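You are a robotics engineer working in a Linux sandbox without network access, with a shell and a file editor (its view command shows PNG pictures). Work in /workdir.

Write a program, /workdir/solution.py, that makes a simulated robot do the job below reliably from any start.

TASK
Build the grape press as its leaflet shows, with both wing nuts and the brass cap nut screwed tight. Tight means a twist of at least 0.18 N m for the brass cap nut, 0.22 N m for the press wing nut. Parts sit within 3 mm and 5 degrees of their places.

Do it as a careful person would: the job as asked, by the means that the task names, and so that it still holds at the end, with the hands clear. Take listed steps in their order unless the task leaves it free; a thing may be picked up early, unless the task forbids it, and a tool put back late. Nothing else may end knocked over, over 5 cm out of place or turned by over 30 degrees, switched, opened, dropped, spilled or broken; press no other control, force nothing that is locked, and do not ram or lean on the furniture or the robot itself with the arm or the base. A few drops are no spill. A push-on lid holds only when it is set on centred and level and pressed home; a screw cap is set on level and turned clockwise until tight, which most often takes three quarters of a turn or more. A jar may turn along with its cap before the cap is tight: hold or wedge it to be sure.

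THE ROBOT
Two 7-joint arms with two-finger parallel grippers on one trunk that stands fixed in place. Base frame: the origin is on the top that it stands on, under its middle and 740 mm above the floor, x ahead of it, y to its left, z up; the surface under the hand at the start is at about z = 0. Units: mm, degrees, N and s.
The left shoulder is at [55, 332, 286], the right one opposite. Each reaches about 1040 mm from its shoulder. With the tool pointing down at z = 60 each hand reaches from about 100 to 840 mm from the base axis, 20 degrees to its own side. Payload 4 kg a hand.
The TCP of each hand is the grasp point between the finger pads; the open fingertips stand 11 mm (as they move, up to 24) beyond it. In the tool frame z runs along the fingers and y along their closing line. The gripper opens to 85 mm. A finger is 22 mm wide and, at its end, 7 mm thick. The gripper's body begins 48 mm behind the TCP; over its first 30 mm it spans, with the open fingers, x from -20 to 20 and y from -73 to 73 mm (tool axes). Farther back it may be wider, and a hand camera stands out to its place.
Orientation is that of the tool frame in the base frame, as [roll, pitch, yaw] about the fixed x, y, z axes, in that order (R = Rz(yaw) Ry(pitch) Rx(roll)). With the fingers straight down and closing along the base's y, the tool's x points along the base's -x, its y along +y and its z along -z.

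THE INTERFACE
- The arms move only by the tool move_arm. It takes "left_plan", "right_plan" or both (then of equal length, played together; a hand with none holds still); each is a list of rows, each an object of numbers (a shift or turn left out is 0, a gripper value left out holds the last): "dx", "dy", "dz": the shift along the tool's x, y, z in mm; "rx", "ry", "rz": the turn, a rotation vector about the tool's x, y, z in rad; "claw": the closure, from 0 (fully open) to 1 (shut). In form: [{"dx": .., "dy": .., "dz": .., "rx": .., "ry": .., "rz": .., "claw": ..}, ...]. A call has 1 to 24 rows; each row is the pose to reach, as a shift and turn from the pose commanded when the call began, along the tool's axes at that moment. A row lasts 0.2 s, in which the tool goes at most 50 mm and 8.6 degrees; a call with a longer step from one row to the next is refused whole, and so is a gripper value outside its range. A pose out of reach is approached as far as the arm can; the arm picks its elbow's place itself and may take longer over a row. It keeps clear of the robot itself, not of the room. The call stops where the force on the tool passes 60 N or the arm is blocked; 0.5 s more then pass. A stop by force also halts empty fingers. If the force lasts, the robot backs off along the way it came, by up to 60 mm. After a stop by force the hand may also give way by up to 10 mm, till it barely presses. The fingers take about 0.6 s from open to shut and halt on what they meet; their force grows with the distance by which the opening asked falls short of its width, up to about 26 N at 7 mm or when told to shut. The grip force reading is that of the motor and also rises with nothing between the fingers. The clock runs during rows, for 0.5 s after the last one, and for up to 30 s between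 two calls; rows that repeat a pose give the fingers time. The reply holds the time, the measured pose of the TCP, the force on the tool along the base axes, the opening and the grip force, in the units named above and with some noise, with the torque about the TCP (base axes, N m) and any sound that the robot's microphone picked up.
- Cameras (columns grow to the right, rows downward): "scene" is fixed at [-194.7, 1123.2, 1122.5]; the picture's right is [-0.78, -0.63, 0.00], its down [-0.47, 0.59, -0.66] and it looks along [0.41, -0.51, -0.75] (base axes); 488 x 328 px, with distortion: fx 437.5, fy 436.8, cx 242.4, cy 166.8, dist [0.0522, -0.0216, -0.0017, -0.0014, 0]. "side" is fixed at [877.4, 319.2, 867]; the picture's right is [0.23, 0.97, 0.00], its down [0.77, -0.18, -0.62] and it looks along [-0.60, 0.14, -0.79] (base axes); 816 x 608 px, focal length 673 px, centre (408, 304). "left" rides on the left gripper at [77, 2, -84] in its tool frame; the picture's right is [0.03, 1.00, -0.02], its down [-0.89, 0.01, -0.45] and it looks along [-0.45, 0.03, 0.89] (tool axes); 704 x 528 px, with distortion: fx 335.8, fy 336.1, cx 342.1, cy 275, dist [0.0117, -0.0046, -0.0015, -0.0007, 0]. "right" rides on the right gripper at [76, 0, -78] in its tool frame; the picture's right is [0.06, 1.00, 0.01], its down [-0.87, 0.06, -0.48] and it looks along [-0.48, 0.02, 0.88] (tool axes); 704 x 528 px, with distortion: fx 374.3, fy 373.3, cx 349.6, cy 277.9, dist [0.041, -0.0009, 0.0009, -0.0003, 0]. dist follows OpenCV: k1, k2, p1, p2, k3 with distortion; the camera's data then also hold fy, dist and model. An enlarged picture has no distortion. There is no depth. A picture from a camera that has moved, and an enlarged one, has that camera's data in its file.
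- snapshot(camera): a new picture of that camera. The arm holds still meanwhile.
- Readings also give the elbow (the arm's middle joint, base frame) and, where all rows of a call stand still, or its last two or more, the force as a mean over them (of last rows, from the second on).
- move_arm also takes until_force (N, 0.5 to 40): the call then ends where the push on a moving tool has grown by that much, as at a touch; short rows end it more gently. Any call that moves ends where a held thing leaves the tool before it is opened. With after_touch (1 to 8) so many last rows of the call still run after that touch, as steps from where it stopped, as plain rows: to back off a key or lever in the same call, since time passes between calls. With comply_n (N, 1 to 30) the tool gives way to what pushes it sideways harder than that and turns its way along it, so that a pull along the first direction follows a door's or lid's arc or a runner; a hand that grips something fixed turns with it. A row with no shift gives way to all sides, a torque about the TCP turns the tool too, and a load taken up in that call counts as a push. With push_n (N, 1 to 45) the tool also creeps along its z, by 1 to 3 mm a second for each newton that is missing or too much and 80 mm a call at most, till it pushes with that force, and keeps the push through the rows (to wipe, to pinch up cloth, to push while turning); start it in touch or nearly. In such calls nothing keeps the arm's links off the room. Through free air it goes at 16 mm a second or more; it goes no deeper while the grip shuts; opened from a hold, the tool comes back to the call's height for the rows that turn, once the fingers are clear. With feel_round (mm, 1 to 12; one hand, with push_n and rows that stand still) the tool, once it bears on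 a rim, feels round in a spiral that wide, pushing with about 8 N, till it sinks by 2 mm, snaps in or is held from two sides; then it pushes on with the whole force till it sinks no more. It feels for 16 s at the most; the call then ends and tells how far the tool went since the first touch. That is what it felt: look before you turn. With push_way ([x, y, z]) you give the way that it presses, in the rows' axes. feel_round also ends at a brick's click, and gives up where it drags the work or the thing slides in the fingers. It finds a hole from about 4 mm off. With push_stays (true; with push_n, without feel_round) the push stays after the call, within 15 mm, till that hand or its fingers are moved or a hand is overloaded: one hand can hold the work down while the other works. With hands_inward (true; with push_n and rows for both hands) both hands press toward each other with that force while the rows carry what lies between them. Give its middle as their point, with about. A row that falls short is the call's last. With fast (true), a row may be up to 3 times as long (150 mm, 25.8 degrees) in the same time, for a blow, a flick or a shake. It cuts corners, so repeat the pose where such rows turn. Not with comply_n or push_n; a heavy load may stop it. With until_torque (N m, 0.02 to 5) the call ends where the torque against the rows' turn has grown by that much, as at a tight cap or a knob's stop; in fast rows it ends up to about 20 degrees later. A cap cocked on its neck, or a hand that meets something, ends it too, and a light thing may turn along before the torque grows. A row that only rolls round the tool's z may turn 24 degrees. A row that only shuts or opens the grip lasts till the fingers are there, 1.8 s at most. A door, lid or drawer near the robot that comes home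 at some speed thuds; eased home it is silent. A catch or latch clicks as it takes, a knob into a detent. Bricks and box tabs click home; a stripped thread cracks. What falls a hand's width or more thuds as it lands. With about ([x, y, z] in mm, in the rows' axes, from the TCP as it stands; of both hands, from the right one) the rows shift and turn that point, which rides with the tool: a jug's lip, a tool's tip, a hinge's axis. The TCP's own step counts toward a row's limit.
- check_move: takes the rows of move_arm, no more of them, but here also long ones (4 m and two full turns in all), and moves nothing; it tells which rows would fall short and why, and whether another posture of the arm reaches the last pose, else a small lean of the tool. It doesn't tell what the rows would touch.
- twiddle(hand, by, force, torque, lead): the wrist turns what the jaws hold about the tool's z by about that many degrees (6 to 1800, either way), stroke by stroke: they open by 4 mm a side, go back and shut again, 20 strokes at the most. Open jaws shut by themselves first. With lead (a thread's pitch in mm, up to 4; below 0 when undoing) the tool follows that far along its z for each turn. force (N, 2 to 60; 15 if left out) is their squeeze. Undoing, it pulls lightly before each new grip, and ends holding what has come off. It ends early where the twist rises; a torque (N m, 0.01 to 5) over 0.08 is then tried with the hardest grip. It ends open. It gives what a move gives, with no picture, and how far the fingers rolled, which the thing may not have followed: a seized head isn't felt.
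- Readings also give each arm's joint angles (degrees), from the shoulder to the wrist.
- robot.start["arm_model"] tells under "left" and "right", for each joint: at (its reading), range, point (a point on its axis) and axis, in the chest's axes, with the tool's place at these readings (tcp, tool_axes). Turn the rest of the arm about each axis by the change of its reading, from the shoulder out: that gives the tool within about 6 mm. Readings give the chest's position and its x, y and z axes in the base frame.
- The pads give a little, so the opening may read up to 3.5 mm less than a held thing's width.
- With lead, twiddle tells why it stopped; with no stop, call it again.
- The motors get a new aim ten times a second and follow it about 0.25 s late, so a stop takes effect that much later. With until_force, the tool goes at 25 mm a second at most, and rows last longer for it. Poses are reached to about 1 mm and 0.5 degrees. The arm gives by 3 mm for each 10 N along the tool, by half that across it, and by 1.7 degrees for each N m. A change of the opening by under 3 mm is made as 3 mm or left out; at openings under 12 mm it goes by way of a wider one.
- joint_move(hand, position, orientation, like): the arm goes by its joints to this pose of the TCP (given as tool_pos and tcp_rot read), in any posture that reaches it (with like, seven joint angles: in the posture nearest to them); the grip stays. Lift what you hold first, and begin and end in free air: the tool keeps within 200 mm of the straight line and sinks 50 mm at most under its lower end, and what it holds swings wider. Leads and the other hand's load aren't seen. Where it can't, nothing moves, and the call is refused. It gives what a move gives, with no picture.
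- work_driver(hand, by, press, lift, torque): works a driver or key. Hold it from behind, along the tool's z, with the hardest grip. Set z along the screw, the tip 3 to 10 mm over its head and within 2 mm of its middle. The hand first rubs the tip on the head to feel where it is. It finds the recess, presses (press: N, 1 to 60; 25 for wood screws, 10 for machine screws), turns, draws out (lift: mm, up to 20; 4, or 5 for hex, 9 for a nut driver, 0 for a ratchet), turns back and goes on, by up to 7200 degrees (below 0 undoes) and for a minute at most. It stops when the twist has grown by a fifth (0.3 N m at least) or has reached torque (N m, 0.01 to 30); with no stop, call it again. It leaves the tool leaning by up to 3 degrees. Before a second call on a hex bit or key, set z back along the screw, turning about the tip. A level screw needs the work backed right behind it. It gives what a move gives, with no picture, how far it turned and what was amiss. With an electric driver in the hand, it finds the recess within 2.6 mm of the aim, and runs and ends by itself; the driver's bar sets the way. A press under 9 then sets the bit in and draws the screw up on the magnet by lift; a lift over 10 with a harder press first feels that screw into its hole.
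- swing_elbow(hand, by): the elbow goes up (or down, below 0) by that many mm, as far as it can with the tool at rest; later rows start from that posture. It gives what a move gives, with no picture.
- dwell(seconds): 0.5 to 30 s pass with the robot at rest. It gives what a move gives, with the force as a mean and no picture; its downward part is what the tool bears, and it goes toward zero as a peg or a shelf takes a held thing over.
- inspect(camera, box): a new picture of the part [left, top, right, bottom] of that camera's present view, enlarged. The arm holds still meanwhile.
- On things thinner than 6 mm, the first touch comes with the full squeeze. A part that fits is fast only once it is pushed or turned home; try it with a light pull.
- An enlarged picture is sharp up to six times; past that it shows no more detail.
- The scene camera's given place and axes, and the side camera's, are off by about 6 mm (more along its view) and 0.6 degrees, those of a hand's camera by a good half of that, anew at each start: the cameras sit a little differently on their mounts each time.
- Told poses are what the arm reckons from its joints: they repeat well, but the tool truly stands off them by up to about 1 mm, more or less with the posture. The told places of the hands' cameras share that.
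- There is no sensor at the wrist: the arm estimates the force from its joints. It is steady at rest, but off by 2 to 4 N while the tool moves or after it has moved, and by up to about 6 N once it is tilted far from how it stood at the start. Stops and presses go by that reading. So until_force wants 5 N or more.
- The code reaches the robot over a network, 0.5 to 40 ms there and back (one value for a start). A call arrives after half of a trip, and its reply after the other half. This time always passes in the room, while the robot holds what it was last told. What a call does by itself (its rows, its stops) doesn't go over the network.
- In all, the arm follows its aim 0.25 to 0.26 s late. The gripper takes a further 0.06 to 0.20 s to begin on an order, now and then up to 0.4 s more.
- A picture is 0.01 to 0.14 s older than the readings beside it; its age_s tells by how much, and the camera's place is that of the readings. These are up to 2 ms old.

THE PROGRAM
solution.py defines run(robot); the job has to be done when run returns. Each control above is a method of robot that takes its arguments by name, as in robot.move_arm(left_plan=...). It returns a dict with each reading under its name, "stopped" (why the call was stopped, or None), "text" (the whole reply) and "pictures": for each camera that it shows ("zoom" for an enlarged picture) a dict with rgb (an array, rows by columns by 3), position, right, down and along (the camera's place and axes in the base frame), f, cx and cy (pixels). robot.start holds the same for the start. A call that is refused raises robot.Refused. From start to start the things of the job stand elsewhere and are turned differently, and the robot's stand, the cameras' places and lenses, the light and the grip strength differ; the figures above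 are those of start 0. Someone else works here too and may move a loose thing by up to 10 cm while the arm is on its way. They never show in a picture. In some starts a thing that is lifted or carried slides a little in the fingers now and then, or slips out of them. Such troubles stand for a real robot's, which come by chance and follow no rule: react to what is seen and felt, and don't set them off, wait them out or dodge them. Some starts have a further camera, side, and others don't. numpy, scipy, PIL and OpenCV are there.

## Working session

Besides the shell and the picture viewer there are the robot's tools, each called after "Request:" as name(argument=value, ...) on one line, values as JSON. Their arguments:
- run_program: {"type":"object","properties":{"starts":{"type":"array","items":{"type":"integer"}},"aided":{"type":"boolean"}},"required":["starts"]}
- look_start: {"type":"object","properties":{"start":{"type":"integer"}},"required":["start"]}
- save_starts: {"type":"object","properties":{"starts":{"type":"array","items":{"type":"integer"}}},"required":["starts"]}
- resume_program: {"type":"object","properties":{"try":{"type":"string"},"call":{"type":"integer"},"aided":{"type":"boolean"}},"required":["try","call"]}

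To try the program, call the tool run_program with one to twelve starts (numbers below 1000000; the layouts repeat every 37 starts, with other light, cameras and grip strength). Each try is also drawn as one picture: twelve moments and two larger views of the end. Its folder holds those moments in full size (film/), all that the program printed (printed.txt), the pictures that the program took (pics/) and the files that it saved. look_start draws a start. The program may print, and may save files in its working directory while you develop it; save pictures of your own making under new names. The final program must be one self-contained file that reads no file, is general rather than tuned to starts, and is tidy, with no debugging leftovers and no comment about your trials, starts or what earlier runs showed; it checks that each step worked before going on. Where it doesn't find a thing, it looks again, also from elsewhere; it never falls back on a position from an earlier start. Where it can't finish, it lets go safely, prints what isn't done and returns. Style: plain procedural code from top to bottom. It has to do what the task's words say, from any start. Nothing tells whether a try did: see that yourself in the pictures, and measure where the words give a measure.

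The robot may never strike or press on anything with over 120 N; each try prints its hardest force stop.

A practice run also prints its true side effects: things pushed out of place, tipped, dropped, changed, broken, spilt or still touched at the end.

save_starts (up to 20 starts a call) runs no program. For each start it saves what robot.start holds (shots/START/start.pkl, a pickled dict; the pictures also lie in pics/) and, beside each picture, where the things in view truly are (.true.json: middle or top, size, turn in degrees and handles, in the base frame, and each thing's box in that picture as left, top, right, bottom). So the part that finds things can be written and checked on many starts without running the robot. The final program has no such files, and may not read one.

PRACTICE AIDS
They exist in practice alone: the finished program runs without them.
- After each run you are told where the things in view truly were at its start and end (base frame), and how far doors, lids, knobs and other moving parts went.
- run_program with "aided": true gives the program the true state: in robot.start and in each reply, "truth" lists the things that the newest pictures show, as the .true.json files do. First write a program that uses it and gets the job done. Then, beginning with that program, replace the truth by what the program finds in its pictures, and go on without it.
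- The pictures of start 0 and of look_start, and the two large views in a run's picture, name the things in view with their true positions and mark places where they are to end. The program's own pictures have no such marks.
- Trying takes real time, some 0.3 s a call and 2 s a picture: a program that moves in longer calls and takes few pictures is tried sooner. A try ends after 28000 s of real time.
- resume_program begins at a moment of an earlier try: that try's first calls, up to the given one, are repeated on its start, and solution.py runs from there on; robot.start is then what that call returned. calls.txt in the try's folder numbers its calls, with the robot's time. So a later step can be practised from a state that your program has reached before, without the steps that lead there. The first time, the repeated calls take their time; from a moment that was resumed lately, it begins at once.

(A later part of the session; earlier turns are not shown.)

Request:
resume_program(try="041_start16", call=253)

```text
start 16: the program ran to its end; ended at 2005 s after 644 calls; force stops 1, the hardest at 62 N; side effects: none; picture: runs/045_start16/film.png
truly, at the start (base frame, mm): grape press base middle [380.0, 8.0, 86.0], turned -91.0 degrees; strainer disc middle [124.0, 25.0, 3.0], turned 66.0 degrees; oak stave middle [458.0, 425.0, 50.0], turned 40.0 degrees; oak stave middle [484.0, 394.0, 50.0], turned 40.0 degrees; oak stave middle [511.0, 363.0, 50.0], turned -141.0 degrees; oak stave middle [537.0, 332.0, 50.0], turned 40.0 degrees; oak stave middle [563.0, 301.0, 50.0], turned 40.0 degrees; oak stave middle [409.0, 383.0, 50.0], turned 40.0 degrees; oak stave middle [436.0, 352.0, 50.0], turned 40.0 degrees; oak stave middle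 [462.0, 321.0, 50.0], turned 40.0 degrees; oak stave middle [488.0, 290.0, 50.0], turned 40.0 degrees; oak stave middle [515.0, 259.0, 50.0], turned 40.0 degrees; basket hoop middle [487.0, -192.0, 8.0], turned -70.0 degrees; press crossbar middle [214.0, 212.0, 41.0], turned 23.0 degrees; spindle handle middle [546.0, 8.0, -1.0], turned 88.0 degrees; thick washer middle [357.0, -277.0, -4.0], turned -108.0 degrees
truly, at the end (base frame, mm): grape press base middle [380.0, 8.0, 86.0], turned -91.0 degrees; strainer disc middle [390.0, 7.0, 32.0], turned -68.0 degrees; oak stave middle [424.0, 52.0, 69.0], turned -37.0 degrees; oak stave middle [389.0, -48.0, 69.0], turned -1.0 degrees; oak stave middle [510.0, 363.0, 50.0], turned -141.0 degrees; oak stave middle [477.0, 270.0, 48.0], turned 41.0 degrees; oak stave middle [92.0, -168.0, 40.0], turned 34.0 degrees; oak stave middle [356.0, -37.0, 69.0], turned -37.0 degrees; oak stave middle [358.0, 54.0, 69.0], turned 35.0 degrees; oak stave middle [336.0, -8.0, 69.0], turned -73.0 degrees; oak stave middle [337.0, 26.0, 69.0], turned -109.0 degrees; oak stave middle [391.0, 64.0, 69.0], turned 179.0 degrees; basket hoop middle [487.0, -192.0, 8.0], turned -70.0 degrees; press crossbar middle [253.0, 130.0, 41.0], turned 29.0 degrees; spindle handle middle [546.0, 8.0, -1.0], turned 88.0 degrees; thick washer middle [357.0, -277.0, -4.0], turned -108.0 degrees
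```

Request:
resume_program(try="041_start15", call=597)

```text
start 15: the program ran to its end; ended at 2216 s after 270 calls; force stops 0; side effects: none; picture: runs/046_start15/film.png
truly, at the start (base frame, mm): grape press base middle [336.0, 370.0, 90.0], turned -11.0 degrees; strainer disc middle [162.0, 186.0, 5.0], turned 85.0 degrees; oak stave middle [328.0, 583.0, 53.0], turned 76.0 degrees; oak stave middle [387.0, 570.0, 53.0], turned 75.0 degrees; oak stave middle [426.0, 562.0, 53.0], turned 77.0 degrees; oak stave middle [448.0, 552.0, 53.0], turned 76.0 degrees; oak stave middle [489.0, 542.0, 53.0], turned 76.0 degrees; oak stave middle [312.0, 520.0, 53.0], turned 76.0 degrees; oak stave middle [335.0, 515.0, 53.0], turned 78.0 degrees; oak stave middle [392.0, 499.0, 53.0], turned 76.0 degrees; oak stave middle [433.0, 489.0, 53.0], turned 76.0 degrees; oak stave middle [473.0, 479.0, 53.0], turned 76.0 degrees; basket hoop middle [415.0, 100.0, 10.0], turned 83.0 degrees; press crossbar middle [608.0, 507.0, 43.0], turned -111.0 degrees; spindle handle middle [508.0, 208.0, 0.0], turned 160.0 degrees; thick washer middle [145.0, 27.0, -3.0], turned -56.0 degrees
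truly, at the end (base frame, mm): grape press base middle [336.0, 370.0, 90.0], turned -11.0 degrees; strainer disc middle [339.0, 380.0, 35.0], turned 50.0 degrees; oak stave middle [345.0, 323.0, 72.0], turned 7.0 degrees; oak stave middle [378.0, 338.0, 72.0], turned 43.0 degrees; oak stave middle [366.0, 430.0, 72.0], turned 151.0 degrees; oak stave middle [282.0, 390.0, 72.0], turned 79.0 degrees; oak stave middle [287.0, 355.0, 73.0], turned -66.0 degrees; oak stave middle [395.0, 368.0, 72.0], turned -101.0 degrees; oak stave middle [311.0, 329.0, 72.0], turned -30.0 degrees; oak stave middle [299.0, 421.0, 72.0], turned -137.0 degrees; oak stave middle [390.0, 404.0, 72.0], turned 115.0 degrees; oak stave middle [332.0, 436.0, 72.0], turned 7.0 degrees; basket hoop middle [340.0, 380.0, 125.0], turned 169.0 degrees; press crossbar middle [339.0, 379.0, 157.0], turned 169.0 degrees; spindle handle middle [508.0, 208.0, 0.0], turned 160.0 degrees; thick washer middle [437.0, 360.0, 171.0], turned -54.0 degrees
```

```bash
cd /workdir && cat runs/045_start16/printed.txt runs/046_start15/printed.txt | grep -v '^ *$' | cut -c1-250
```

```text
   ~call 1 heard: thud
[t455 w49 p4]   NOTE search [440. 220. -10.]
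[t504 w99 p8]   NOTE search [620. 220. -10.]
[t545 w146 p12]   NOTE search [260. 220. -10.] 0.30 sh 0.92 (112.1 377.1 21.7 y-1.8 l95.5) L96 0.30 sh 0.92 (101.2 283.1 -3.3 y179.4 l88.1) L88
[t545 w146 p12]   found again stave (112.1 377.1 21.7 y-1.8 l95.5)
#0 call 29 stave
[t545 w182 p12] TAKE stave (561.9 301.4 0.9 y42.1 l0.3) left cost 2.7 w 10 tilt 0 (562.4 301.2 95.1 y-137.9 l0.3) -> (423.8 52.6 113.4 y-37.1 l0.1)
   sight p12 True 0.71 sh 0.94 [ 1.  -1.6 -0.1] [-0.3 -0.4 -1.8]
   guide p13 0.71 sh 0.93 [-0.  -0.1 -1. ] [ 0.   0.1 -0. ]
   took t588.9 True w 0.0 41.0 [-0.4, -0.4, 1.5]
   base p14 0.54 sh 0.69 [-0.2 -0.1 -0. ] [-0.  -0.   0.1]
   held p16 0.66 sh 0.92 [-0.8 -0.2 -0.5] [ 0.1  0.8 -0.2] w 0.0
   !send c48 t603.5 left 18 until_force row 4: touch (430.8 45.8 165.6 y-37.1 l1.3) 
   short 51.6 [ 6.7 -5.9]
   base p17 0.55 sh 0.67 [0.2 0.  0. ] [ 0. -0. -0.]
   held p19 0.20 sh 0.92 [-0.  0.  0.] [ 0.  0. -0.] w 0.0
   ~call 55 heard: thud
   !send c55 t612.0 left 16 row 15: the held thing left the tool (545.0 265.5 359.4 y-127.0 l0.1) 
[t630 w272 p24]   NOTE search [545. 265. -10.] 0.55 sh 1.00 (539.9 219.0 -11.5 y-2.3 l86.8) L87 0.55 sh 1.00 (536.3 122.6 -7.0 y177.7 l91.2) L91 0.44 sh 1.00 (538.0 131.6 16.5 y177.5 l80.2) L80
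[t630 w272 p24]   found again stave (539.9 219.0 -11.5 y-2.3 l86.8)
[t630 w310 p24] TAKE stave (539.9 219.0 -11.5 y-2.3 l86.8) left cost 17.2 w 27 tilt -40 (536.4 129.1 15.7 y87.7 l40.0) -> (112.0 -168.8 81.5 y-4.2 l46.8)
   sight p24 True 0.48 sh 1.00 [-0.4  1.8 -2.3] [ 3.3 -0.   1. ]
   guide p25 0.53 sh 1.00 [-0.2 -0.2 -2.3] [-0.4 -0.1  0. ]
   took t672.6 True w 0.2 40.7 [-4.7, -1.0, 9.7]
   held p27 0.58 sh 0.95 [-0.2 -2.2  3.6] [-2.1 -0.2  0.3] w 0.2
   short 0.7 [ 0.6 -0. ]
   sight p28 False 0.07 sh 1.00 [ 0.8  6.8 -0.1] [ 0.1 -0.5  7.2]
[t740 w413 p33]   NOTE search [  90. -167.  -10.] 0.48 sh 1.00 (95.4 -168.4 -3.9 y85.4 l89.6) L90 0.47 sh 1.00 (191.7 -175.9 -4.2 y-94.7 l90.0) L90
[t740 w413 p33]   found again stave (95.4 -168.4 -3.9 y-94.6 l89.6)
[t740 w450 p33] TAKE stave (95.4 -168.4 -3.9 y-94.6 l89.6) left cost 18.6 w 27 tilt -48 (188.1 -175.8 14.8 y175.4 l48.0) -> (201.5 -4.1 83.3 y-138.5 l41.5)
   sight p33 True 0.70 sh 1.00 [-0.3  0.6 -0.8] [-1.  -0.1  3.3]
   guide p34 0.64 sh 1.00 [-0.1 -0.1  0.3] [-0.3 -0.  -0. ]
   took t796.5 True w 0.4 40.4 [1.4, -2.3, 7.5]
   held p36 0.63 sh 1.00 [-2.  -0.1  0.7] [-0.4  1.5 -2.6] w 0.4
   short 0.6 [-0.1 -0.2]
   sight p37 True 0.71 sh 1.00 [-0.7  0.2  0.1] [-0.3  0.1  0.4]
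[t816 w535 p38] TAKE stave (214.6 8.5 -9.8 y-48.1 l0.4) right cost 1.7 w 10 tilt 0 (215.2 8.7 84.4 y-48.1 l0.4) -> (423.9 52.5 113.4 y-37.1 l0.1)
   sight p38 True 0.70 sh 1.00 [-1.  -1.   0.2] [-0.3 -0.  -0. ]
   guide p39 0.69 sh 1.00 [ 0.2 -0.4  0.4] [ 0.  -0.3 -0.2]
   took t869.9 True w 0.0 40.7 [1.6, -0.8, 0.1]
   base p40 0.44 sh 0.67 [1.7 0.1 0.2] [ 0.  -0.   0.3]
   held p42 0.54 sh 0.81 [ 1.5 -0.3 -0. ] [-0.1 -0.9 -0.5] w 0.0
   !send c152 t881.4 right 10 until_force row 4: touch (426.4 55.7 142.5 y-36.7 l0.8) 
   short 28.4 [2.6 1.4]
   base p43 0.44 sh 0.70 [-0.1 -0.1  0.1] [ 0.  -0.  -0.1]
   held p45 0.21 sh 0.75 [0. 0. 0.] [ 0. -0. -0.] w 0.0
   held p47 0.18 sh 0.75 [0. 0. 0.] [ 0. -0. -0.] w 0.0
   short -0.8 [-0.8  0. ]
   sight p48 True 0.67 sh 1.00 [-0.4 -0.1  0.1] [0.5 0.2 0.3]
[t900 w640 p49] TAKE stave (212.7 8.3 -9.1 y-48.1 l0.1) right cost 1.4 w 10 tilt 0 (212.8 8.5 85.1 y-48.1 l0.1) -> (423.7 54.2 113.8 y143.1 l0.1)
   sight p49 True 0.67 sh 1.00 [-0.1 -0.1  0.1] [ 0.1  0.2 -0.4]
   guide p50 0.72 sh 1.00 [-0.3 -0.5 -0.2] [-0.1 -0.2  0.3]
   took t941.5 True w 0.0 40.7 [0.3, -0.4, -0.4]
   straighten right (423.2 55.4 358.0 y143.1 l0.2) [ 20  48 -79  54  50 107  67] [49 31  5 55 -3 94 98] None 4.4s
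   base p51 0.44 sh 0.72 [-1.1  1.  -0.4] [ 0.   0.  -0.2]
   held p53 0.47 sh 0.84 [-0.4  0.  -0.6] [ 0.1 -0.  -0.2] w 0.0
   !send c191 t963.3 right 10 until_force row 4: touch (423.4 56.2 141.4 y143.2 l0.8) 
   short 27.5 [2.  2.2]
   base p54 0.44 sh 0.74 [-0.  -0.1  0.1] [-0.  0.  0.]
   held p56 0.19 sh 0.98 [0. 0. 0.] [-0.  0.  0.] w 0.0
   held p58 0.18 sh 0.90 [0. 0. 0.] [-0.  0.  0.] w 0.0
   short -1.3 [-1.3 -0.2]
   sight p59 True 0.66 sh 1.00 [ 1.6 -0.6 -0.2] [0.3 0.1 0.2]
[t987 w750 p60] TAKE stave (212.5 6.5 -9.4 y-48.3 l0.2) right cost 6.3 w 10 tilt -20 (209.5 9.5 86.6 y-48.3 l20.0) -> (426.4 50.4 115.2 y142.9 l20.1)
   sight p60 True 0.68 sh 1.00 [-0.   2.2  0. ] [0.5 0.1 0.2]
   guide p61 0.52 sh 1.00 [-0.4 -1.6 -0.1] [-0.8  0.1 -0.6]
   took t1028.8 True w 0.0 40.9 [1.4, -0.3, -0.2]
   base p62 0.47 sh 0.59 [-0.3  0.5  0.2] [ 0.  0. -0.]
   held p64 0.50 sh 0.74 [ 3.4 -0.1 -3.2] [ 0.  -2.5 -0.3] w 0.0
   !send c230 t1047.8 right 17 until_force row 5: touch (430.8 56.7 163.9 y144.0 l17.9) 
   short 44.9 [5.3 6.4]
   base p65 0.46 sh 0.65 [ 0.1 -0.2 -0.1] [0. 0. 0.]
   held p67 0.16 sh 0.68 [ 0. -0.  0.] [-0. -0. -0.] w 0.0
   held p69 0.18 sh 0.73 [ 0. -0.  0.] [-0. -0. -0.] w 0.0
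   short -2.3 [-0.1 -0.7]
   sight p70 True 0.61 sh 1.00 [ 2.8  1.5 -0. ] [ 0.5 -0.1 -0.4]
[t1073 w864 p71] TAKE stave (215.7 6.1 -9.5 y-48.9 l0.5) right cost 6.3 w 10 tilt 20 (212.5 8.7 86.4 y130.9 l19.9) -> (426.1 50.2 115.3 y-37.1 l20.1)
   sight p71 True 0.62 sh 1.00 [-0.4 -1.2 -0.7] [-1.1  0.1  0.1]
   guide p72 0.51 sh 1.00 [-0.3 -0.4 -0. ] [-0.   0.3 -0.2]
   took t1120.5 True w 0.0 41.0 [1.1, -1.2, 0.9]
   base p73 0.42 sh 0.75 [-0.3 -0.1 -0.4] [ 0.  -0.  -0.1]
   held p75 0.48 sh 0.92 [-0.6 -0.2 -0.6] [-0.2  0.8 -0. ] w 0.0
   !send c270 t1139.3 right 16 until_force row 11: touch (431.4 50.8 140.6 y-37.0 l21.1) 
   short 24.7 [3.9 1.6]
   base p76 0.42 sh 0.75 [-0.3 -0.2 -0. ] [ 0.  -0.   0.1]
   held p78 0.13 sh 0.96 [-0. -0.  0.] [-0.  0.  0.] w 0.0
   held p80 0.05 sh 0.87 [-0. -0.  0.] [-0.  0.  0.] w 0.0
   short -1.6 [-0.1  0.2]
   sight p81 True 0.64 sh 1.00 [ 2.2  1.3 -0.4] [ 0.5 -0.2 -0.5]
[t1162 w982 p82] TAKE stave (216.5 4.8 -10.7 y-49.8 l0.3) left cost 6.7 w 10 tilt 20 (219.6 1.3 85.2 y-49.8 l20.3) -> (426.5 49.5 114.8 y-37.2 l20.1)
   sight p82 True 0.74 sh 1.00 [-0.1  0.8  0.3] [ 0.1 -0.6 -0.3]
   guide p83 0.68 sh 1.00 [-0.1 -0.1  0.4] [0.1 0.  0. ]
   took t1216.4 True w 0.0 40.6 [-1.7, -1.2, 1.6]
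   base p84 0.53 sh 0.68 [ 0.7 -0.7  0.2] [-0.  -0.   0.1]
   held p86 0.54 sh 0.92 [-0.5  0.4 -1. ] [-0.   0.4 -0.2] w 0.0
   !send c310 t1229.8 left 17 until_force row 4: touch (429.7 46.1 164.1 y-37.0 l19.0) 
   short 49.1 [ 3.  -3.9]
   base p87 0.53 sh 0.70 [ 0.2 -0.1  0.1] [ 0. -0.  0.]
   held p89 0.11 sh 0.95 [-0.  0. -0.] [0. 0. 0.] w 0.0
   held p91 0.10 sh 0.94 [-0.  0. -0.] [0. 0. 0.] w 0.0
   short -0.7 [ 0.1 -0.6]
   sight p92 False 0.04 sh 1.00 [-0.1  1.   0. ] [6.8 0.8 2.6]
[t1269 w1104 p97]   NOTE search [217.   6. -10.] 0.58 sh 1.00 (130.1 94.0 -5.8 y55.4 l91.3) L91 0.57 sh 1.00 (209.8 39.1 -6.2 y-124.6 l90.0) L90 0.28 sh 0.93 (313.5 -93.9 2.6 y160.8 l91.9) L92
[t1269 w1104 p97]   found again stave (130.1 94.0 -5.8 y-124.6 l91.3)
[t1269 w1145 p97] TAKE stave (209.7 39.1 -7.9 y-124.6 l88.7) right cost 28.9 w 27 tilt -32 (138.0 88.6 16.4 y-34.6 l32.0) -> (210.2 -125.6 77.7 y-24.0 l56.7)
   straighten right (166.0 -662.1 403.7 y-72.2 l0.6) [-12   6  69  86  -6  92   8] [-67   4   6  84   0  91   0] None 3.9s
   sight p97 True 0.63 sh 1.00 [0.7 2.4 0.6] [ 2.5 -0.   1.5]
   guide p98 0.63 sh 1.00 [ 0.3  1.3 -0. ] [-0.1  0.   0. ]
   took t1322.7 True w 0.2 40.7 [0.6, 2.3, 4.1]
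   held p100 0.63 sh 0.91 [ 1.5 -2.9 -0.6] [-2.4 -0.8 -0.9] w 0.2
   short 1.7 [0.1 0.1]
   sight p101 True 0.66 sh 1.00 [-0.3  1.   1.5] [-0.3  0.2  0.1]
[t1341 w1232 p102] TAKE stave (190.9 -116.7 -8.4 y-113.7 l0.4) right cost 7.9 w 10 tilt 20 (192.9 -113.3 87.6 y66.4 l19.8) -> (420.4 55.6 115.1 y142.9 l19.9)
   sight p102 True 0.60 sh 1.00 [-0.3 -0.  -1.1] [ 0.4 -0.  -0. ]
   guide p103 0.58 sh 1.00 [ 0.1 -0.8  0.2] [-0.2  0.3 -0.6]
   took t1385.5 True w 0.0 41.0 [1.6, -0.3, 0.0]
   base p104 0.42 sh 0.74 [ 0.8  0.1 -0.1] [-0. -0.  0.]
   held p106 0.49 sh 1.00 [ 0.3 -0.  -0.9] [-0.1  0.6 -0.2] w 0.0
   !send c381 t1399.5 right 18 until_force row 6: touch (422.1 65.2 160.9 y142.4 l21.6) 
   short 45.3 [3.7 7.6]
   base p107 0.41 sh 0.74 [-0.  -0.  -0.2] [-0. -0.  0.]
   held p109 0.12 sh 1.00 [-0.  0.  0.] [-0.  0. -0.] w 0.0
   held p111 0.09 sh 0.92 [-0.  0.  0.] [-0.  0. -0.] w 0.0
   short -0.8 [ 0.3 -0.4]
   sight p112 False 0.02 sh 1.00 [-4.5 -1.9  0.1] [ 0.3  1.4 11.9]
   straighten right (279.9 -115.2 388.9 y-161.1 l22.3) [ 11  23 -68  81  26 111 124] [ 57  12   1  82  12 104 146] None 3.9s
[t1442 w1339 p117]   NOTE search [ 190. -117.  -10.] 0.35 sh 1.00 (204.3 -90.1 2.1 y-13.7 l90.0) L90 0.35 sh 1.00 (244.2 -2.0 2.0 y-33.2 l90.0) L90
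[t1442 w1339 p117]   found again stave (204.3 -90.1 2.1 y166.3 l90.0)
[t1442 w1411 p117] TAKE stave (244.2 -2.0 2.0 y166.3 l90.0) left cost 0.3 w 10 tilt 0 (209.9 -77.7 14.3 y-114.3 l0.0) -> (499.5 131.6 15.6 y-4.3 l0.1)
   sight p117 True 0.60 sh 1.00 [-1.1 -0.2 -0.1] [-0.   0.5  0.2]
   guide p118 0.70 sh 0.85 [-0.4 -0.1  0.3] [-0.  -0.1 -0.2]
   took t1493.6 True w 0.0 40.8 [-3.0, -0.3, 5.7]
   held p120 0.48 sh 0.44 [-11.1  -1.2  -4.3] [-1.2  9.   0.4] w 0.0
   short 2.9 [0.  0.3]
[t1536 w1507 p125]   NOTE search [465. 135. -10.] 0.43 sh 0.56 (636.7 109.2 61.9 y-170.6 l59.8) L120 0.42 sh 1.00 (422.8 139.2 5.3 y-100.0 l90.0) L90 0.41 sh 1.00 (422.6 139.4 3.6 y82.8 l90.0) L90
[t1536 w1507 p125]   found again stave (636.7 109.2 61.9 y-170.6 l59.8)
[t1536 w1578 p125] TAKE stave (535.6 332.2 0.5 y42.4 l0.5) right cost 9.4 w 10 tilt -20 (533.2 329.0 96.4 y42.3 l19.8) -> (420.3 56.5 114.8 y-37.0 l19.9)
   straighten right (169.4 -662.8 398.1 y-72.1 l0.3) [-15   7  66  86  -7  91   9] [-71   5   1  84   0  91   0] None 4.5s
   sight p125 True 0.59 sh 0.91 [1.7 1.  0.1] [-0.3 -0.2 -2. ]
   guide p126 0.65 sh 0.89 [ 0.1 -0.6 -0.4] [ 0.  -0.1 -0. ]
   took t1590.2 True w 0.0 40.4 [0.7, 0.1, -0.3]
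   base p127 0.43 sh 0.62 [-0.3 -0.4  0.4] [ 0.  -0.   0.1]
   held p129 0.53 sh 0.92 [ 0.5 -0.4  0.2] [-0.2 -0.3 -0.2] w 0.0
   !send c463 t1603.2 right 17 until_force row 4: touch (426.7 62.6 161.4 y-37.5 l21.2) 
   short 46.1 [5.7 6.6]
   base p130 0.44 sh 0.61 [0.2 0.3 0.3] [-0. -0. -0.]
   held p132 0.21 sh 0.75 [ 7.3 -0.3 -1.6] [-0.2 -4.2 -0.7] w 0.0
   !send c470 t1610.2 right 16 until_force row 5: touch (427.0 64.4 162.7 y-36.7 l17.1) 
   short 45.0 [5.5 7. ]
   base p133 0.43 sh 0.65 [-0.  -0.1  0.2] [ 0. -0.  0.]
   held p135 0.20 sh 0.90 [ 0. -0. -0.] [-0. -0.  0.] w 0.0
   !send c478 t1619.8 right 7   row 5 (row 5: joint 4 at its end (1 is at the shoulder); short by 10.0 mm and 0.0 degrees) (488.9 268.1 253.3 y40.8 l10.1) [ 54  68 -37   4  38 100 -15]
   !send c481 t1623.9 right 7   row 5 (row 5: joint 4 at its end (1 is at the shoulder); short by 11.0 mm and 1.0 degrees) (487.0 267.0 252.1 y41.1 l9.7) [ 55  68 -34   2  35 101 -14]
   ~call 482 heard: thud
   !send c483 t1626.0 right 4   row 2 (row 2: joint 4 at its end (1 is at the shoulder); short by 22.0 mm and 0.0 degrees) (482.9 263.0 272.8 y41.2 l10.2) [ 55  67 -33   2  35 102 -14]
[t1670 w1697 p140]   NOTE search [486. 266.  -9.] 0.44 sh 1.00 (421.9 141.1 8.1 y125.4 l89.9) L90 0.43 sh 0.56 (355.2 188.4 48.4 y-61.4 l78.9) L79 0.43 sh 1.00 (518.1 132.0 8.2 y38.2 l89.9) L90
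[t1670 w1697 p140]   found again stave (421.9 141.1 8.1 y-54.6 l89.9)
[t1670 w1766 p140] TAKE stave (421.9 141.1 8.1 y-54.6 l89.9) left cost 26.5 w 10 tilt -32 (511.1 132.6 21.3 y174.6 l32.0) -> (495.6 145.9 80.3 y64.5 l57.9)
   sight p140 True 0.42 sh 1.00 [ 0.5 -2.3  0.4] [-0.   1.  -0.8]
   guide p141 0.60 sh 1.00 [ 2.6 -0.4 -0.1] [ 0.   0.3 -0.6]
   took t1719.9 True w 0.0 40.8 [-0.3, 0.0, 1.1]
   held p143 0.53 sh 0.94 [ 2.8 -0.4 -0.9] [ 0.4  1.7 -0.5] w 0.0
   short 2.5 [ 0.6 -0.1]
   sight p144 True 0.60 sh 1.00 [ 1.  -0.   0.2] [ 0.   0.1 -0.3]
[t1744 w1880 p145] TAKE stave (489.6 133.2 -9.1 y-115.7 l0.1) left cost 9.4 w 10 tilt 0 (489.4 133.1 85.0 y-115.7 l0.1) -> (423.8 53.8 114.0 y-36.9 l0.1)
   sight p145 True 0.76 sh 1.00 [-0.8  0.9 -0. ] [-0.  -0.2  0.5]
   guide p146 0.76 sh 1.00 [ 0.2  0.1 -0.7] [ 0.  -0.1 -0.1]
   took t1792.5 True w 0.0 40.6 [-1.0, -0.3, 2.1]
   base p147 0.51 sh 0.64 [-1.4  0.  -0.2] [-0.  -0.  -0.2]
   held p149 0.67 sh 0.92 [-0.3  0.3  0. ] [-0.  -0.4 -0.2] w 0.0
   !send c543 t1805.2 left 10 until_force row 4: touch (427.0 54.4 139.6 y-36.6 l1.8) 
   short 25.3 [2.8 2.9]
   base p150 0.53 sh 0.69 [ 0.1 -0.2 -0. ] [-0. -0. -0.]
   held p152 0.65 sh 0.92 [-0.2  0.5 -0.1] [0.4 0.1 0. ] w 0.0
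   !send c550 t1811.6 left 18 until_force row 4: touch (430.8 46.7 166.1 y-36.9 l1.4) 
   short 51.7 [ 5.3 -6.1]
   base p153 0.55 sh 0.69 [-0.1 -0.1 -0. ] [-0. -0. -0.]
   held p155 0.23 sh 0.90 [-28.2   0.1   3.5] [ 0.2 17.2  0.6] w 0.0
   !send c557 t1818.9 left 19 until_force row 4: the force on the tool passed its limit at 62 N (the readings (429.1 42.9 167.6 y-37.8 l19.3) 
   short 52.3 [ 5.4 -7.4]
   base p156 0.55 sh 0.62 [-0.2 -0.2  0.1] [-0. -0. -0.]
   held p158 0.18 sh 0.90 [-0.  0.  0.] [ 0. -0.  0.] w 0.0
   held p160 0.25 sh 0.89 [ 0.  -0.   0.1] [-0.1 -0.2 -0.3] w 0.0
   short -1.1 [0.6 0.1]
   ~call 572 heard: thud
   sight p161 False 0.11 sh 1.00 [-4.4  1.1 -0.2] [ 0.9 -0.1 -1.1]
[t1858 w2008 p166]   NOTE search [491. 133. -10.] 0.41 sh 1.00 (490.7 135.6 4.3 y-27.5 l90.0) L90 0.41 sh 1.00 (533.1 222.5 4.3 y-24.8 l90.0) L90 0.38 sh 0.56 (272.4 136.1 52.8 y124.1 l99.9) L100
[t1858 w2008 p166]   found again stave (490.7 135.6 4.3 y-27.5 l90.0)
[t1858 w2082 p166] TAKE stave (490.7 135.6 4.3 y-27.5 l90.0) left cost 35.4 w 10 tilt -32 (529.9 216.1 17.4 y-115.9 l32.0) -> (101.2 -160.1 80.1 y34.2 l58.0)
   sight p166 True 0.63 sh 1.00 [-0.1  0.4 -0.9] [ 0.  -0.7 -0.7]
   guide p167 0.64 sh 1.00 [ 0.3  0.  -0.1] [-0.2 -0.1 -0.2]
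   took t1901.9 True w 0.0 40.6 [0.0, 0.8, 4.7]
   held p169 0.46 sh 1.00 [-1.3  0.7  0.8] [0.8 4.1 0.2] w 0.0
   short 2.1 [ 0.1 -0.2]
   sight p170 True 0.58 sh 1.00 [ 1.1 -0.4  0.5] [ 0.5 -0.3 -0.3]
[t1924 w2196 p171] TAKE stave (91.5 -167.2 -9.0 y33.6 l0.5) left cost 14.3 w 10 tilt 20 (95.1 -165.8 87.0 y33.7 l19.7) -> (427.8 49.4 115.5 y-37.1 l20.1)
   sight p171 True 0.75 sh 1.00 [ 1.2  0.  -0.4] [-0.5  0.3  0.1]
   guide p172 0.71 sh 1.00 [ 0.   0.2 -0.3] [ 0.1 -0.1 -0.3]
   took t1967.2 True w 0.0 40.2 [-0.7, -0.6, 2.3]
   base p173 0.51 sh 0.67 [ 0.8  0.5 -0. ] [0. 0. 0.]
   held p175 0.49 sh 0.91 [ 0.2  0.2 -0.4] [-0.2 -0.4 -0.2] w 0.0
   !send c627 t1982.8 left 16 until_force row 4: touch (430.5 46.4 161.4 y-36.8 l20.2) 
   short 45.2 [ 2.4 -2.7]
   base p176 0.52 sh 0.68 [-0.3 -0.1  0. ] [-0.  0.  0.]
   held p178 0.10 sh 0.90 [0. 0. 0.] [0. 0. 0.] w 0.0
   held p180 0.10 sh 0.88 [0. 0. 0.] [0. 0. 0.] w 0.0
   short -0.0 [ 0.5 -0. ]
   sight p181 True 0.77 sh 1.00 [-2.2 -0.1 -0.2] [ 0.2 -0.1  0. ]
CRASH Traceback (most recent call last):
  File "solution.py", line 1639, in run
    try: _run(_R(robot))
         ~~~~^^^^^^^^^^^
  File "solution.py", line 1565, in run
    mount(job,name,seat)
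    ~~~~~^^^^^^^^^^^^^^^
  File "solution.py", line 1577, in g
    r=f(*a,**k)
  File "solution.py", line 1499, in mount
    raise Stuck(f"the {name} could not be fitted")
<run_path>.Stuck: the stave could not be fitted
[t2005 w2262 p182] END
[t996 w940 p4]   NOTE search [440. 220. -10.]
[t1046 w993 p8]   NOTE search [620. 220. -10.]
   straighten left (342.3 249.7 396.6 y-121.2 l22.0) [-100   29 -134  106   17   72   84] [ -3 -16  -1 107 -16  74 124] None 6.7s
[t1094 w1049 p12]   NOTE search [260. 220. -10.]
[t1139 w1106 p16]   NOTE search [440.  40. -10.]
   straighten left (524.1 428.1 397.4 y-121.5 l22.0) [-65  26 -65  75   7  78 125] [-29  15  -5  76 -19  81 146] None 3.4s
[t1191 w1164 p20]   NOTE search [440. 400. -10.]
   straighten right (171.7 -661.5 403.7 y-71.9 l0.1) [-6 10 79 86 -9 92 13] [-71   5   1  84   0  91   0] None 4.2s
   straighten left (167.6 661.4 398.7 y72.3 l0.1) [ -6  10  80  86 -10  92  13] [-68   5   4  85   0  91   0] None 4.3s
[t1262 w1232 p24]   NOTE search [620.  40. -10.]
[t1307 w1284 p28]   NOTE search [620. 400. -10.]
[t1351 w1339 p32]   NOTE search [260.  40. -10.] 0.42 sh 0.75 (278.3 -77.3 10.3 y-20.8 l69.5) L70 0.37 sh 0.80 (246.6 -162.3 24.6 y159.7 l86.9) L87 0.37 sh 0.81 (238.5 -57.1 21.8 y-21.1 l82.3) L82
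[t1351 w1339 p32]   found again stave (278.3 -77.3 10.3 y-20.8 l69.5)
#0 call 80 stave
[t1351 w1340 p32] TAKE stave (278.3 -77.3 10.3 y-20.8 l69.5) left cost 12.7 w 27 tilt 20 (249.5 -153.6 49.2 y-110.8 l20.0) -> (491.4 -59.3 80.1 y-101.0 l49.5)
   sight p32 False 0.20 sh 1.00 [-4.9 -2.7  5.9] [0. 1. 0.]
[t1417 w1409 p37]   NOTE search [ 262. -120.  -10.] 0.30 sh 1.00 (273.5 -71.5 22.4 y-21.0 l93.3) L93 0.29 sh 1.00 (314.5 -87.1 20.8 y-21.0 l92.4) L92 0.28 sh 1.00 (239.1 -61.3 43.5 y-20.8 l90.0) L90
[t1417 w1409 p37]   found again stave (273.5 -71.5 22.4 y-21.0 l93.3)
   took t1417.0 False w 58.2 0.0 [1.4, 1.0, 2.1]
[t1417 w1450 p37] TAKE stave (273.5 -71.5 22.4 y-21.0 l93.3) left cost 0.7 w 27 tilt 0 (243.5 -149.0 35.5 y69.0 l0.0) -> (272.2 -137.2 14.1 y-61.0 l3.3)
   sight p37 True 0.62 sh 1.00 [3.4 0.1 2.1] [-0.2  0.5  0.5]
   !send c105 t1464.9 left 7 until_force row 7: touch (246.0 -153.1 44.6 y69.7 l0.5) 
   took t1465.8 False w 14.0 0.0 [1.4, 0.3, 0.6]
[t1466 w1516 p38] TAKE stave (241.9 -165.1 16.9 y-20.5 l86.8) left cost 0.3 w 27 tilt 0 (271.2 -87.4 35.6 y-110.5 l0.0) -> (459.9 167.3 14.1 y-80.5 l2.8)
   straighten left (272.4 -87.1 359.1 y-110.6 l0.1) [ 27  38 -75  69  36  98  18] [62 22 -2 70  1 88 47] None 3.9s
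   sight p38 True 0.36 sh 1.00 [-0.  -0.9 -3.3] [-1.6  0.1 -0.9]
   !send c116 t1516.9 left 8 until_force row 8: touch (270.5 -89.8 44.9 y-110.6 l1.7) 
   took t1518.5 False w 14.5 0.1 [2.1, 0.3, 1.5]
[t1518 w1587 p39] TAKE stave (274.9 -77.8 20.2 y-20.7 l91.6) left cost 0.2 w 27 tilt 0 (245.5 -155.6 36.4 y-110.7 l0.0) -> (491.5 155.4 14.1 y39.3 l1.9)
   sight p39 True 0.35 sh 1.00 [-0.6  0.2 -0.4] [-0.8  0.   1.6]
   !send c125 t1559.5 left 8 until_force row 8: touch (245.0 -154.3 45.0 y-111.0 l1.6) 
   took t1560.6 False w 13.7 0.1 [1.6, -0.6, 2.1]
[t1561 w1651 p40] TAKE stave (240.4 -167.7 19.1 y-20.6 l89.2) left cost 1.1 w 27 tilt -10 (269.4 -90.6 39.2 y69.4 l10.0) -> (230.9 -66.6 15.0 y179.3 l10.0)
   sight p40 True 0.48 sh 1.00 [1.2 0.8 0.2] [-0.3  0.1  0.1]
   !send c135 t1608.2 left 8 until_force row 8: touch (269.9 -92.2 45.2 y68.9 l9.5) 
   took t1609.9 False w 13.7 0.1 [1.0, -0.8, 1.3]
[t1610 w1719 p41] TAKE stave (275.8 -77.4 19.2 y-20.7 l90.5) right cost 1.6 w 27 tilt 10 (246.5 -154.7 38.3 y69.3 l10.0) -> (208.6 -25.8 15.0 y79.3 l10.0)
   sight p41 True 0.52 sh 0.63 [-2.3  0.  -5.8] [ 0.1 -0.5  0. ]
   took t1655.0 False w 57.7 0.0 [-2.8, -1.0, 2.7]
[t1655 w1783 p42] TAKE stave (275.7 -71.2 19.3 y-21.2 l90.6) right cost 1.2 w 27 tilt 10 (245.8 -148.1 38.3 y68.8 l10.0) -> (208.4 -25.7 15.0 y78.8 l10.0)
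   sight p42 True 0.49 sh 0.63 [-0.2  0.1 -8. ] [ 0.  0. -0.]
   took t1690.0 False w 57.7 0.1 [-2.0, -0.4, 5.4]
[t1690 w1841 p43] TAKE stave (278.4 -63.7 19.4 y-21.2 l90.6) right cost 1.1 w 27 tilt 10 (248.6 -140.7 38.4 y68.8 l10.0) -> (208.4 -25.7 15.0 y78.9 l10.0)
   sight p43 True 0.46 sh 0.80 [1.4 0.6 1.5] [2.5 0.  0.1]
   !send c155 t1729.1 right 7 until_force row 7: touch (249.9 -141.3 45.4 y68.7 l7.6) 
   took t1730.0 False w 14.0 0.1 [-4.7, -2.3, 2.7]
[t1730 w1903 p44] TAKE stave (244.2 -155.7 14.9 y-21.2 l87.0) right cost 3.8 w 27 tilt 0 (274.2 -78.2 34.2 y-111.2 l0.0) -> (459.6 167.3 14.2 y-81.2 l0.2)
   sight p44 False 0.18 sh 0.81 [-0.1 -1.2 -0.8] [ 1.1 -0.   1.9]
   straighten right (351.7 -109.7 388.7 y-161.0 l21.4) [-113  -20 -148   73    7  102  166] [ 54  18   8  74  12 104 156] None 8.3s
[t1803 w1972 p49]   NOTE search [ 262. -111.  -10.]
[t1854 w2024 p53]   NOTE search [  82. -111.  -10.] 0.29 sh 0.75 (233.1 -58.4 -8.1 y-21.4 l87.0) L87 0.29 sh 0.75 (196.7 -152.0 -5.4 y158.7 l90.0) L90 0.28 sh 0.69 (154.7 -368.7 46.6 y168.6 l90.2) L90
[t1854 w2024 p53]   found again stave (233.1 -58.4 -8.1 y-21.4 l87.0)
   took t1854.4 False w 58.2 0.1 [-0.4, -2.4, 3.0]
[t1854 w2059 p53] TAKE stave (198.2 -148.4 -3.0 y-21.4 l93.0) left cost 0.7 w 27 tilt 0 (228.3 -71.0 14.2 y-111.4 l0.0) -> (473.0 166.7 17.7 y-101.4 l3.6)
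   straighten left (168.6 662.1 398.5 y72.0 l0.2) [ -6  10  80  86 -10  92  14] [-71   5   2  85   0  90   0] None 4.3s
   sight p53 True 0.44 sh 1.00 [ 0.1  0.3 -7.1] [ 0.5 -0.9 -0.5]
   took t1903.2 False w 58.2 0.1 [1.6, -1.0, 1.6]
[t1903 w2117 p54] TAKE stave (195.7 -155.1 -3.0 y-20.5 l92.5) left cost 0.4 w 27 tilt 0 (224.6 -77.2 14.2 y-110.5 l0.0) -> (472.3 166.9 16.8 y-100.5 l3.1)
   sight p54 True 0.45 sh 1.00 [0.  0.2 1. ] [-0.2  0.  -1.6]
   !send c199 t1943.0 left 8 until_force row 3: touch (223.9 -75.3 50.7 y-110.4 l1.5) 
   took t1944.0 False w 14.5 0.1 [0.2, 0.4, 0.4]
[t1944 w2173 p55] TAKE stave (196.1 -154.1 -3.2 y-20.5 l92.7) left cost 0.2 w 27 tilt 0 (225.0 -76.2 14.2 y69.5 l0.0) -> (471.7 167.0 17.0 y79.5 l1.5)
   sight p55 True 0.42 sh 0.89 [ 2.7 -0.3 -4.8] [ 1.9  0.2 -0.5]
   !send c209 t1989.6 left 7 until_force row 4: touch (225.8 -83.3 44.8 y69.3 l1.6) 
   took t1990.5 False w 13.7 0.1 [-0.5, 0.7, 2.1]
[t1990 w2199 p56] TAKE stave (197.0 -159.5 -2.8 y-20.7 l90.8) right cost 25.4 w 27 tilt 32 (227.8 -77.8 17.1 y69.3 l32.0) -> (475.6 114.6 77.2 y120.3 l58.8)
   sight p56 False 0.28 sh 1.00 [-0.6  0.1  8.6] [0.5 0.4 0.5]
[t2032 w2252 p61]   NOTE search [ 214. -114.  -10.] 0.29 sh 1.00 (269.2 -83.1 -19.8 y-20.1 l73.5) L73
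[t2032 w2252 p61]   found again stave (269.2 -83.1 -19.8 y-20.1 l73.5)
   took t2031.8 False w 58.2 0.1 [0.6, -1.9, -0.6]
[t2032 w2253 p61] TAKE stave (269.2 -83.1 -19.8 y-20.1 l73.5) left cost 14.6 w 27 tilt 20 (240.8 -161.9 16.4 y-110.1 l20.0) -> (491.9 -56.3 80.7 y-100.6 l53.5)
   sight p61 False 0.31 sh 1.00 [-0.9  0.1 -0.4] [-0.9  1.1 -0.5]
   straighten left (243.3 -27.4 385.5 y-118.0 l21.7) [ 14  36 -72  68  12 101  39] [ 45  21  -8  70 -14 102  66] None 3.6s
[t2097 w2320 p66]   NOTE search [ 253. -127.  -10.] 0.34 sh 1.00 (279.8 -80.2 10.5 y-20.3 l70.1) L70 0.32 sh 1.00 (228.2 -60.5 8.7 y-20.8 l78.6) L79 0.32 sh 1.00 (239.0 -163.5 32.4 y159.1 l100.0) L100
[t2097 w2320 p66]   found again stave (279.8 -80.2 10.5 y-20.3 l70.1)
   took t2096.7 False w 57.7 0.2 [-0.1, 0.6, 0.0]
[t2097 w2321 p66] TAKE stave (279.8 -80.2 10.5 y-20.3 l70.1) left cost 13.3 w 27 tilt 20 (249.5 -156.2 48.7 y-110.3 l20.0) -> (490.9 -59.1 80.1 y-97.2 l50.0)
   sight p66 False 0.13 sh 1.00 [-11.5  -1.1   5. ] [-0.7  1.  -2.3]
[t2167 w2390 p71]   NOTE search [ 263. -122.  -10.] 0.31 sh 1.00 (314.3 -87.2 20.0 y-21.0 l91.8) L92 0.30 sh 1.00 (202.6 -153.6 1.4 y159.2 l85.4) L85 0.29 sh 1.00 (273.6 -71.6 24.0 y-20.8 l92.7) L93
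[t2167 w2390 p71]   found again stave (314.3 -87.2 20.0 y-21.0 l91.8)
   took t2166.6 False w 57.7 0.0 [1.8, -0.8, -0.2]
[t2167 w2428 p71] TAKE stave (314.3 -87.2 20.0 y-21.0 l91.8) left cost 1.2 w 27 tilt -10 (284.3 -165.4 36.9 y69.0 l10.0) -> (417.4 205.2 15.0 y-141.0 l10.0)
   sight p71 True 0.55 sh 0.78 [3.3 0.2 4. ] [-0.6  0.3  0.1]
   !send c269 t2214.6 left 8 until_force row 8: touch (285.9 -171.5 44.8 y69.6 l9.5) 
   took t2215.5 False w 14.0 0.0 [0.7, 2.0, 1.0]
CRASH Traceback (most recent call last):
  File "solution.py", line 1639, in run
    try: _run(_R(robot))
         ~~~~^^^^^^^^^^^
  File "solution.py", line 1565, in run
    mount(job,name,seat)
    ~~~~~^^^^^^^^^^^^^^^
  File "solution.py", line 1577, in g
    r=f(*a,**k)
  File "solution.py", line 1499, in mount
    raise Stuck(f"the {name} could not be fitted")
<run_path>.Stuck: the stave could not be fitted
[t2216 w2454 p72] END
```

```bash
cd /workdir && wc -l src/* && cat mk.sh && ls dev
```

```text
   79 src/a_geom.py
  107 src/b_shapes.py
  109 src/c_parts.py
  188 src/d_arms.py
  227 src/e_vision.py
  307 src/f_survey.py
  186 src/g_plan.py
  345 src/h_run.py
 1548 total
#!/bin/sh
cd /workdir; cat src/*.py "$@" > solution.py; python3 -c "import solution" && wc -l solution.py
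basic.py
cr.py
dims.py
e1.py
e2.py
e3.py
e3head.py
e4.py
e5.py
e6head.py
e7.py
e8.py
ed.py
kin.py
lib.py
mkres.py
models0.py
odd.py
ortho_all.py
ov.py
p.sh
smoke.py
smoke.sh
stats.py
t1.py
t10.py
t11.py
t12.py
t13.py
t14.py
t2.py
t3.py
t4.py
t5.py
t6.py
t7.py
t8.py
t9.py
v.py
x_drop.py
x_hoop.py
x_log.py
x_survey.py
```

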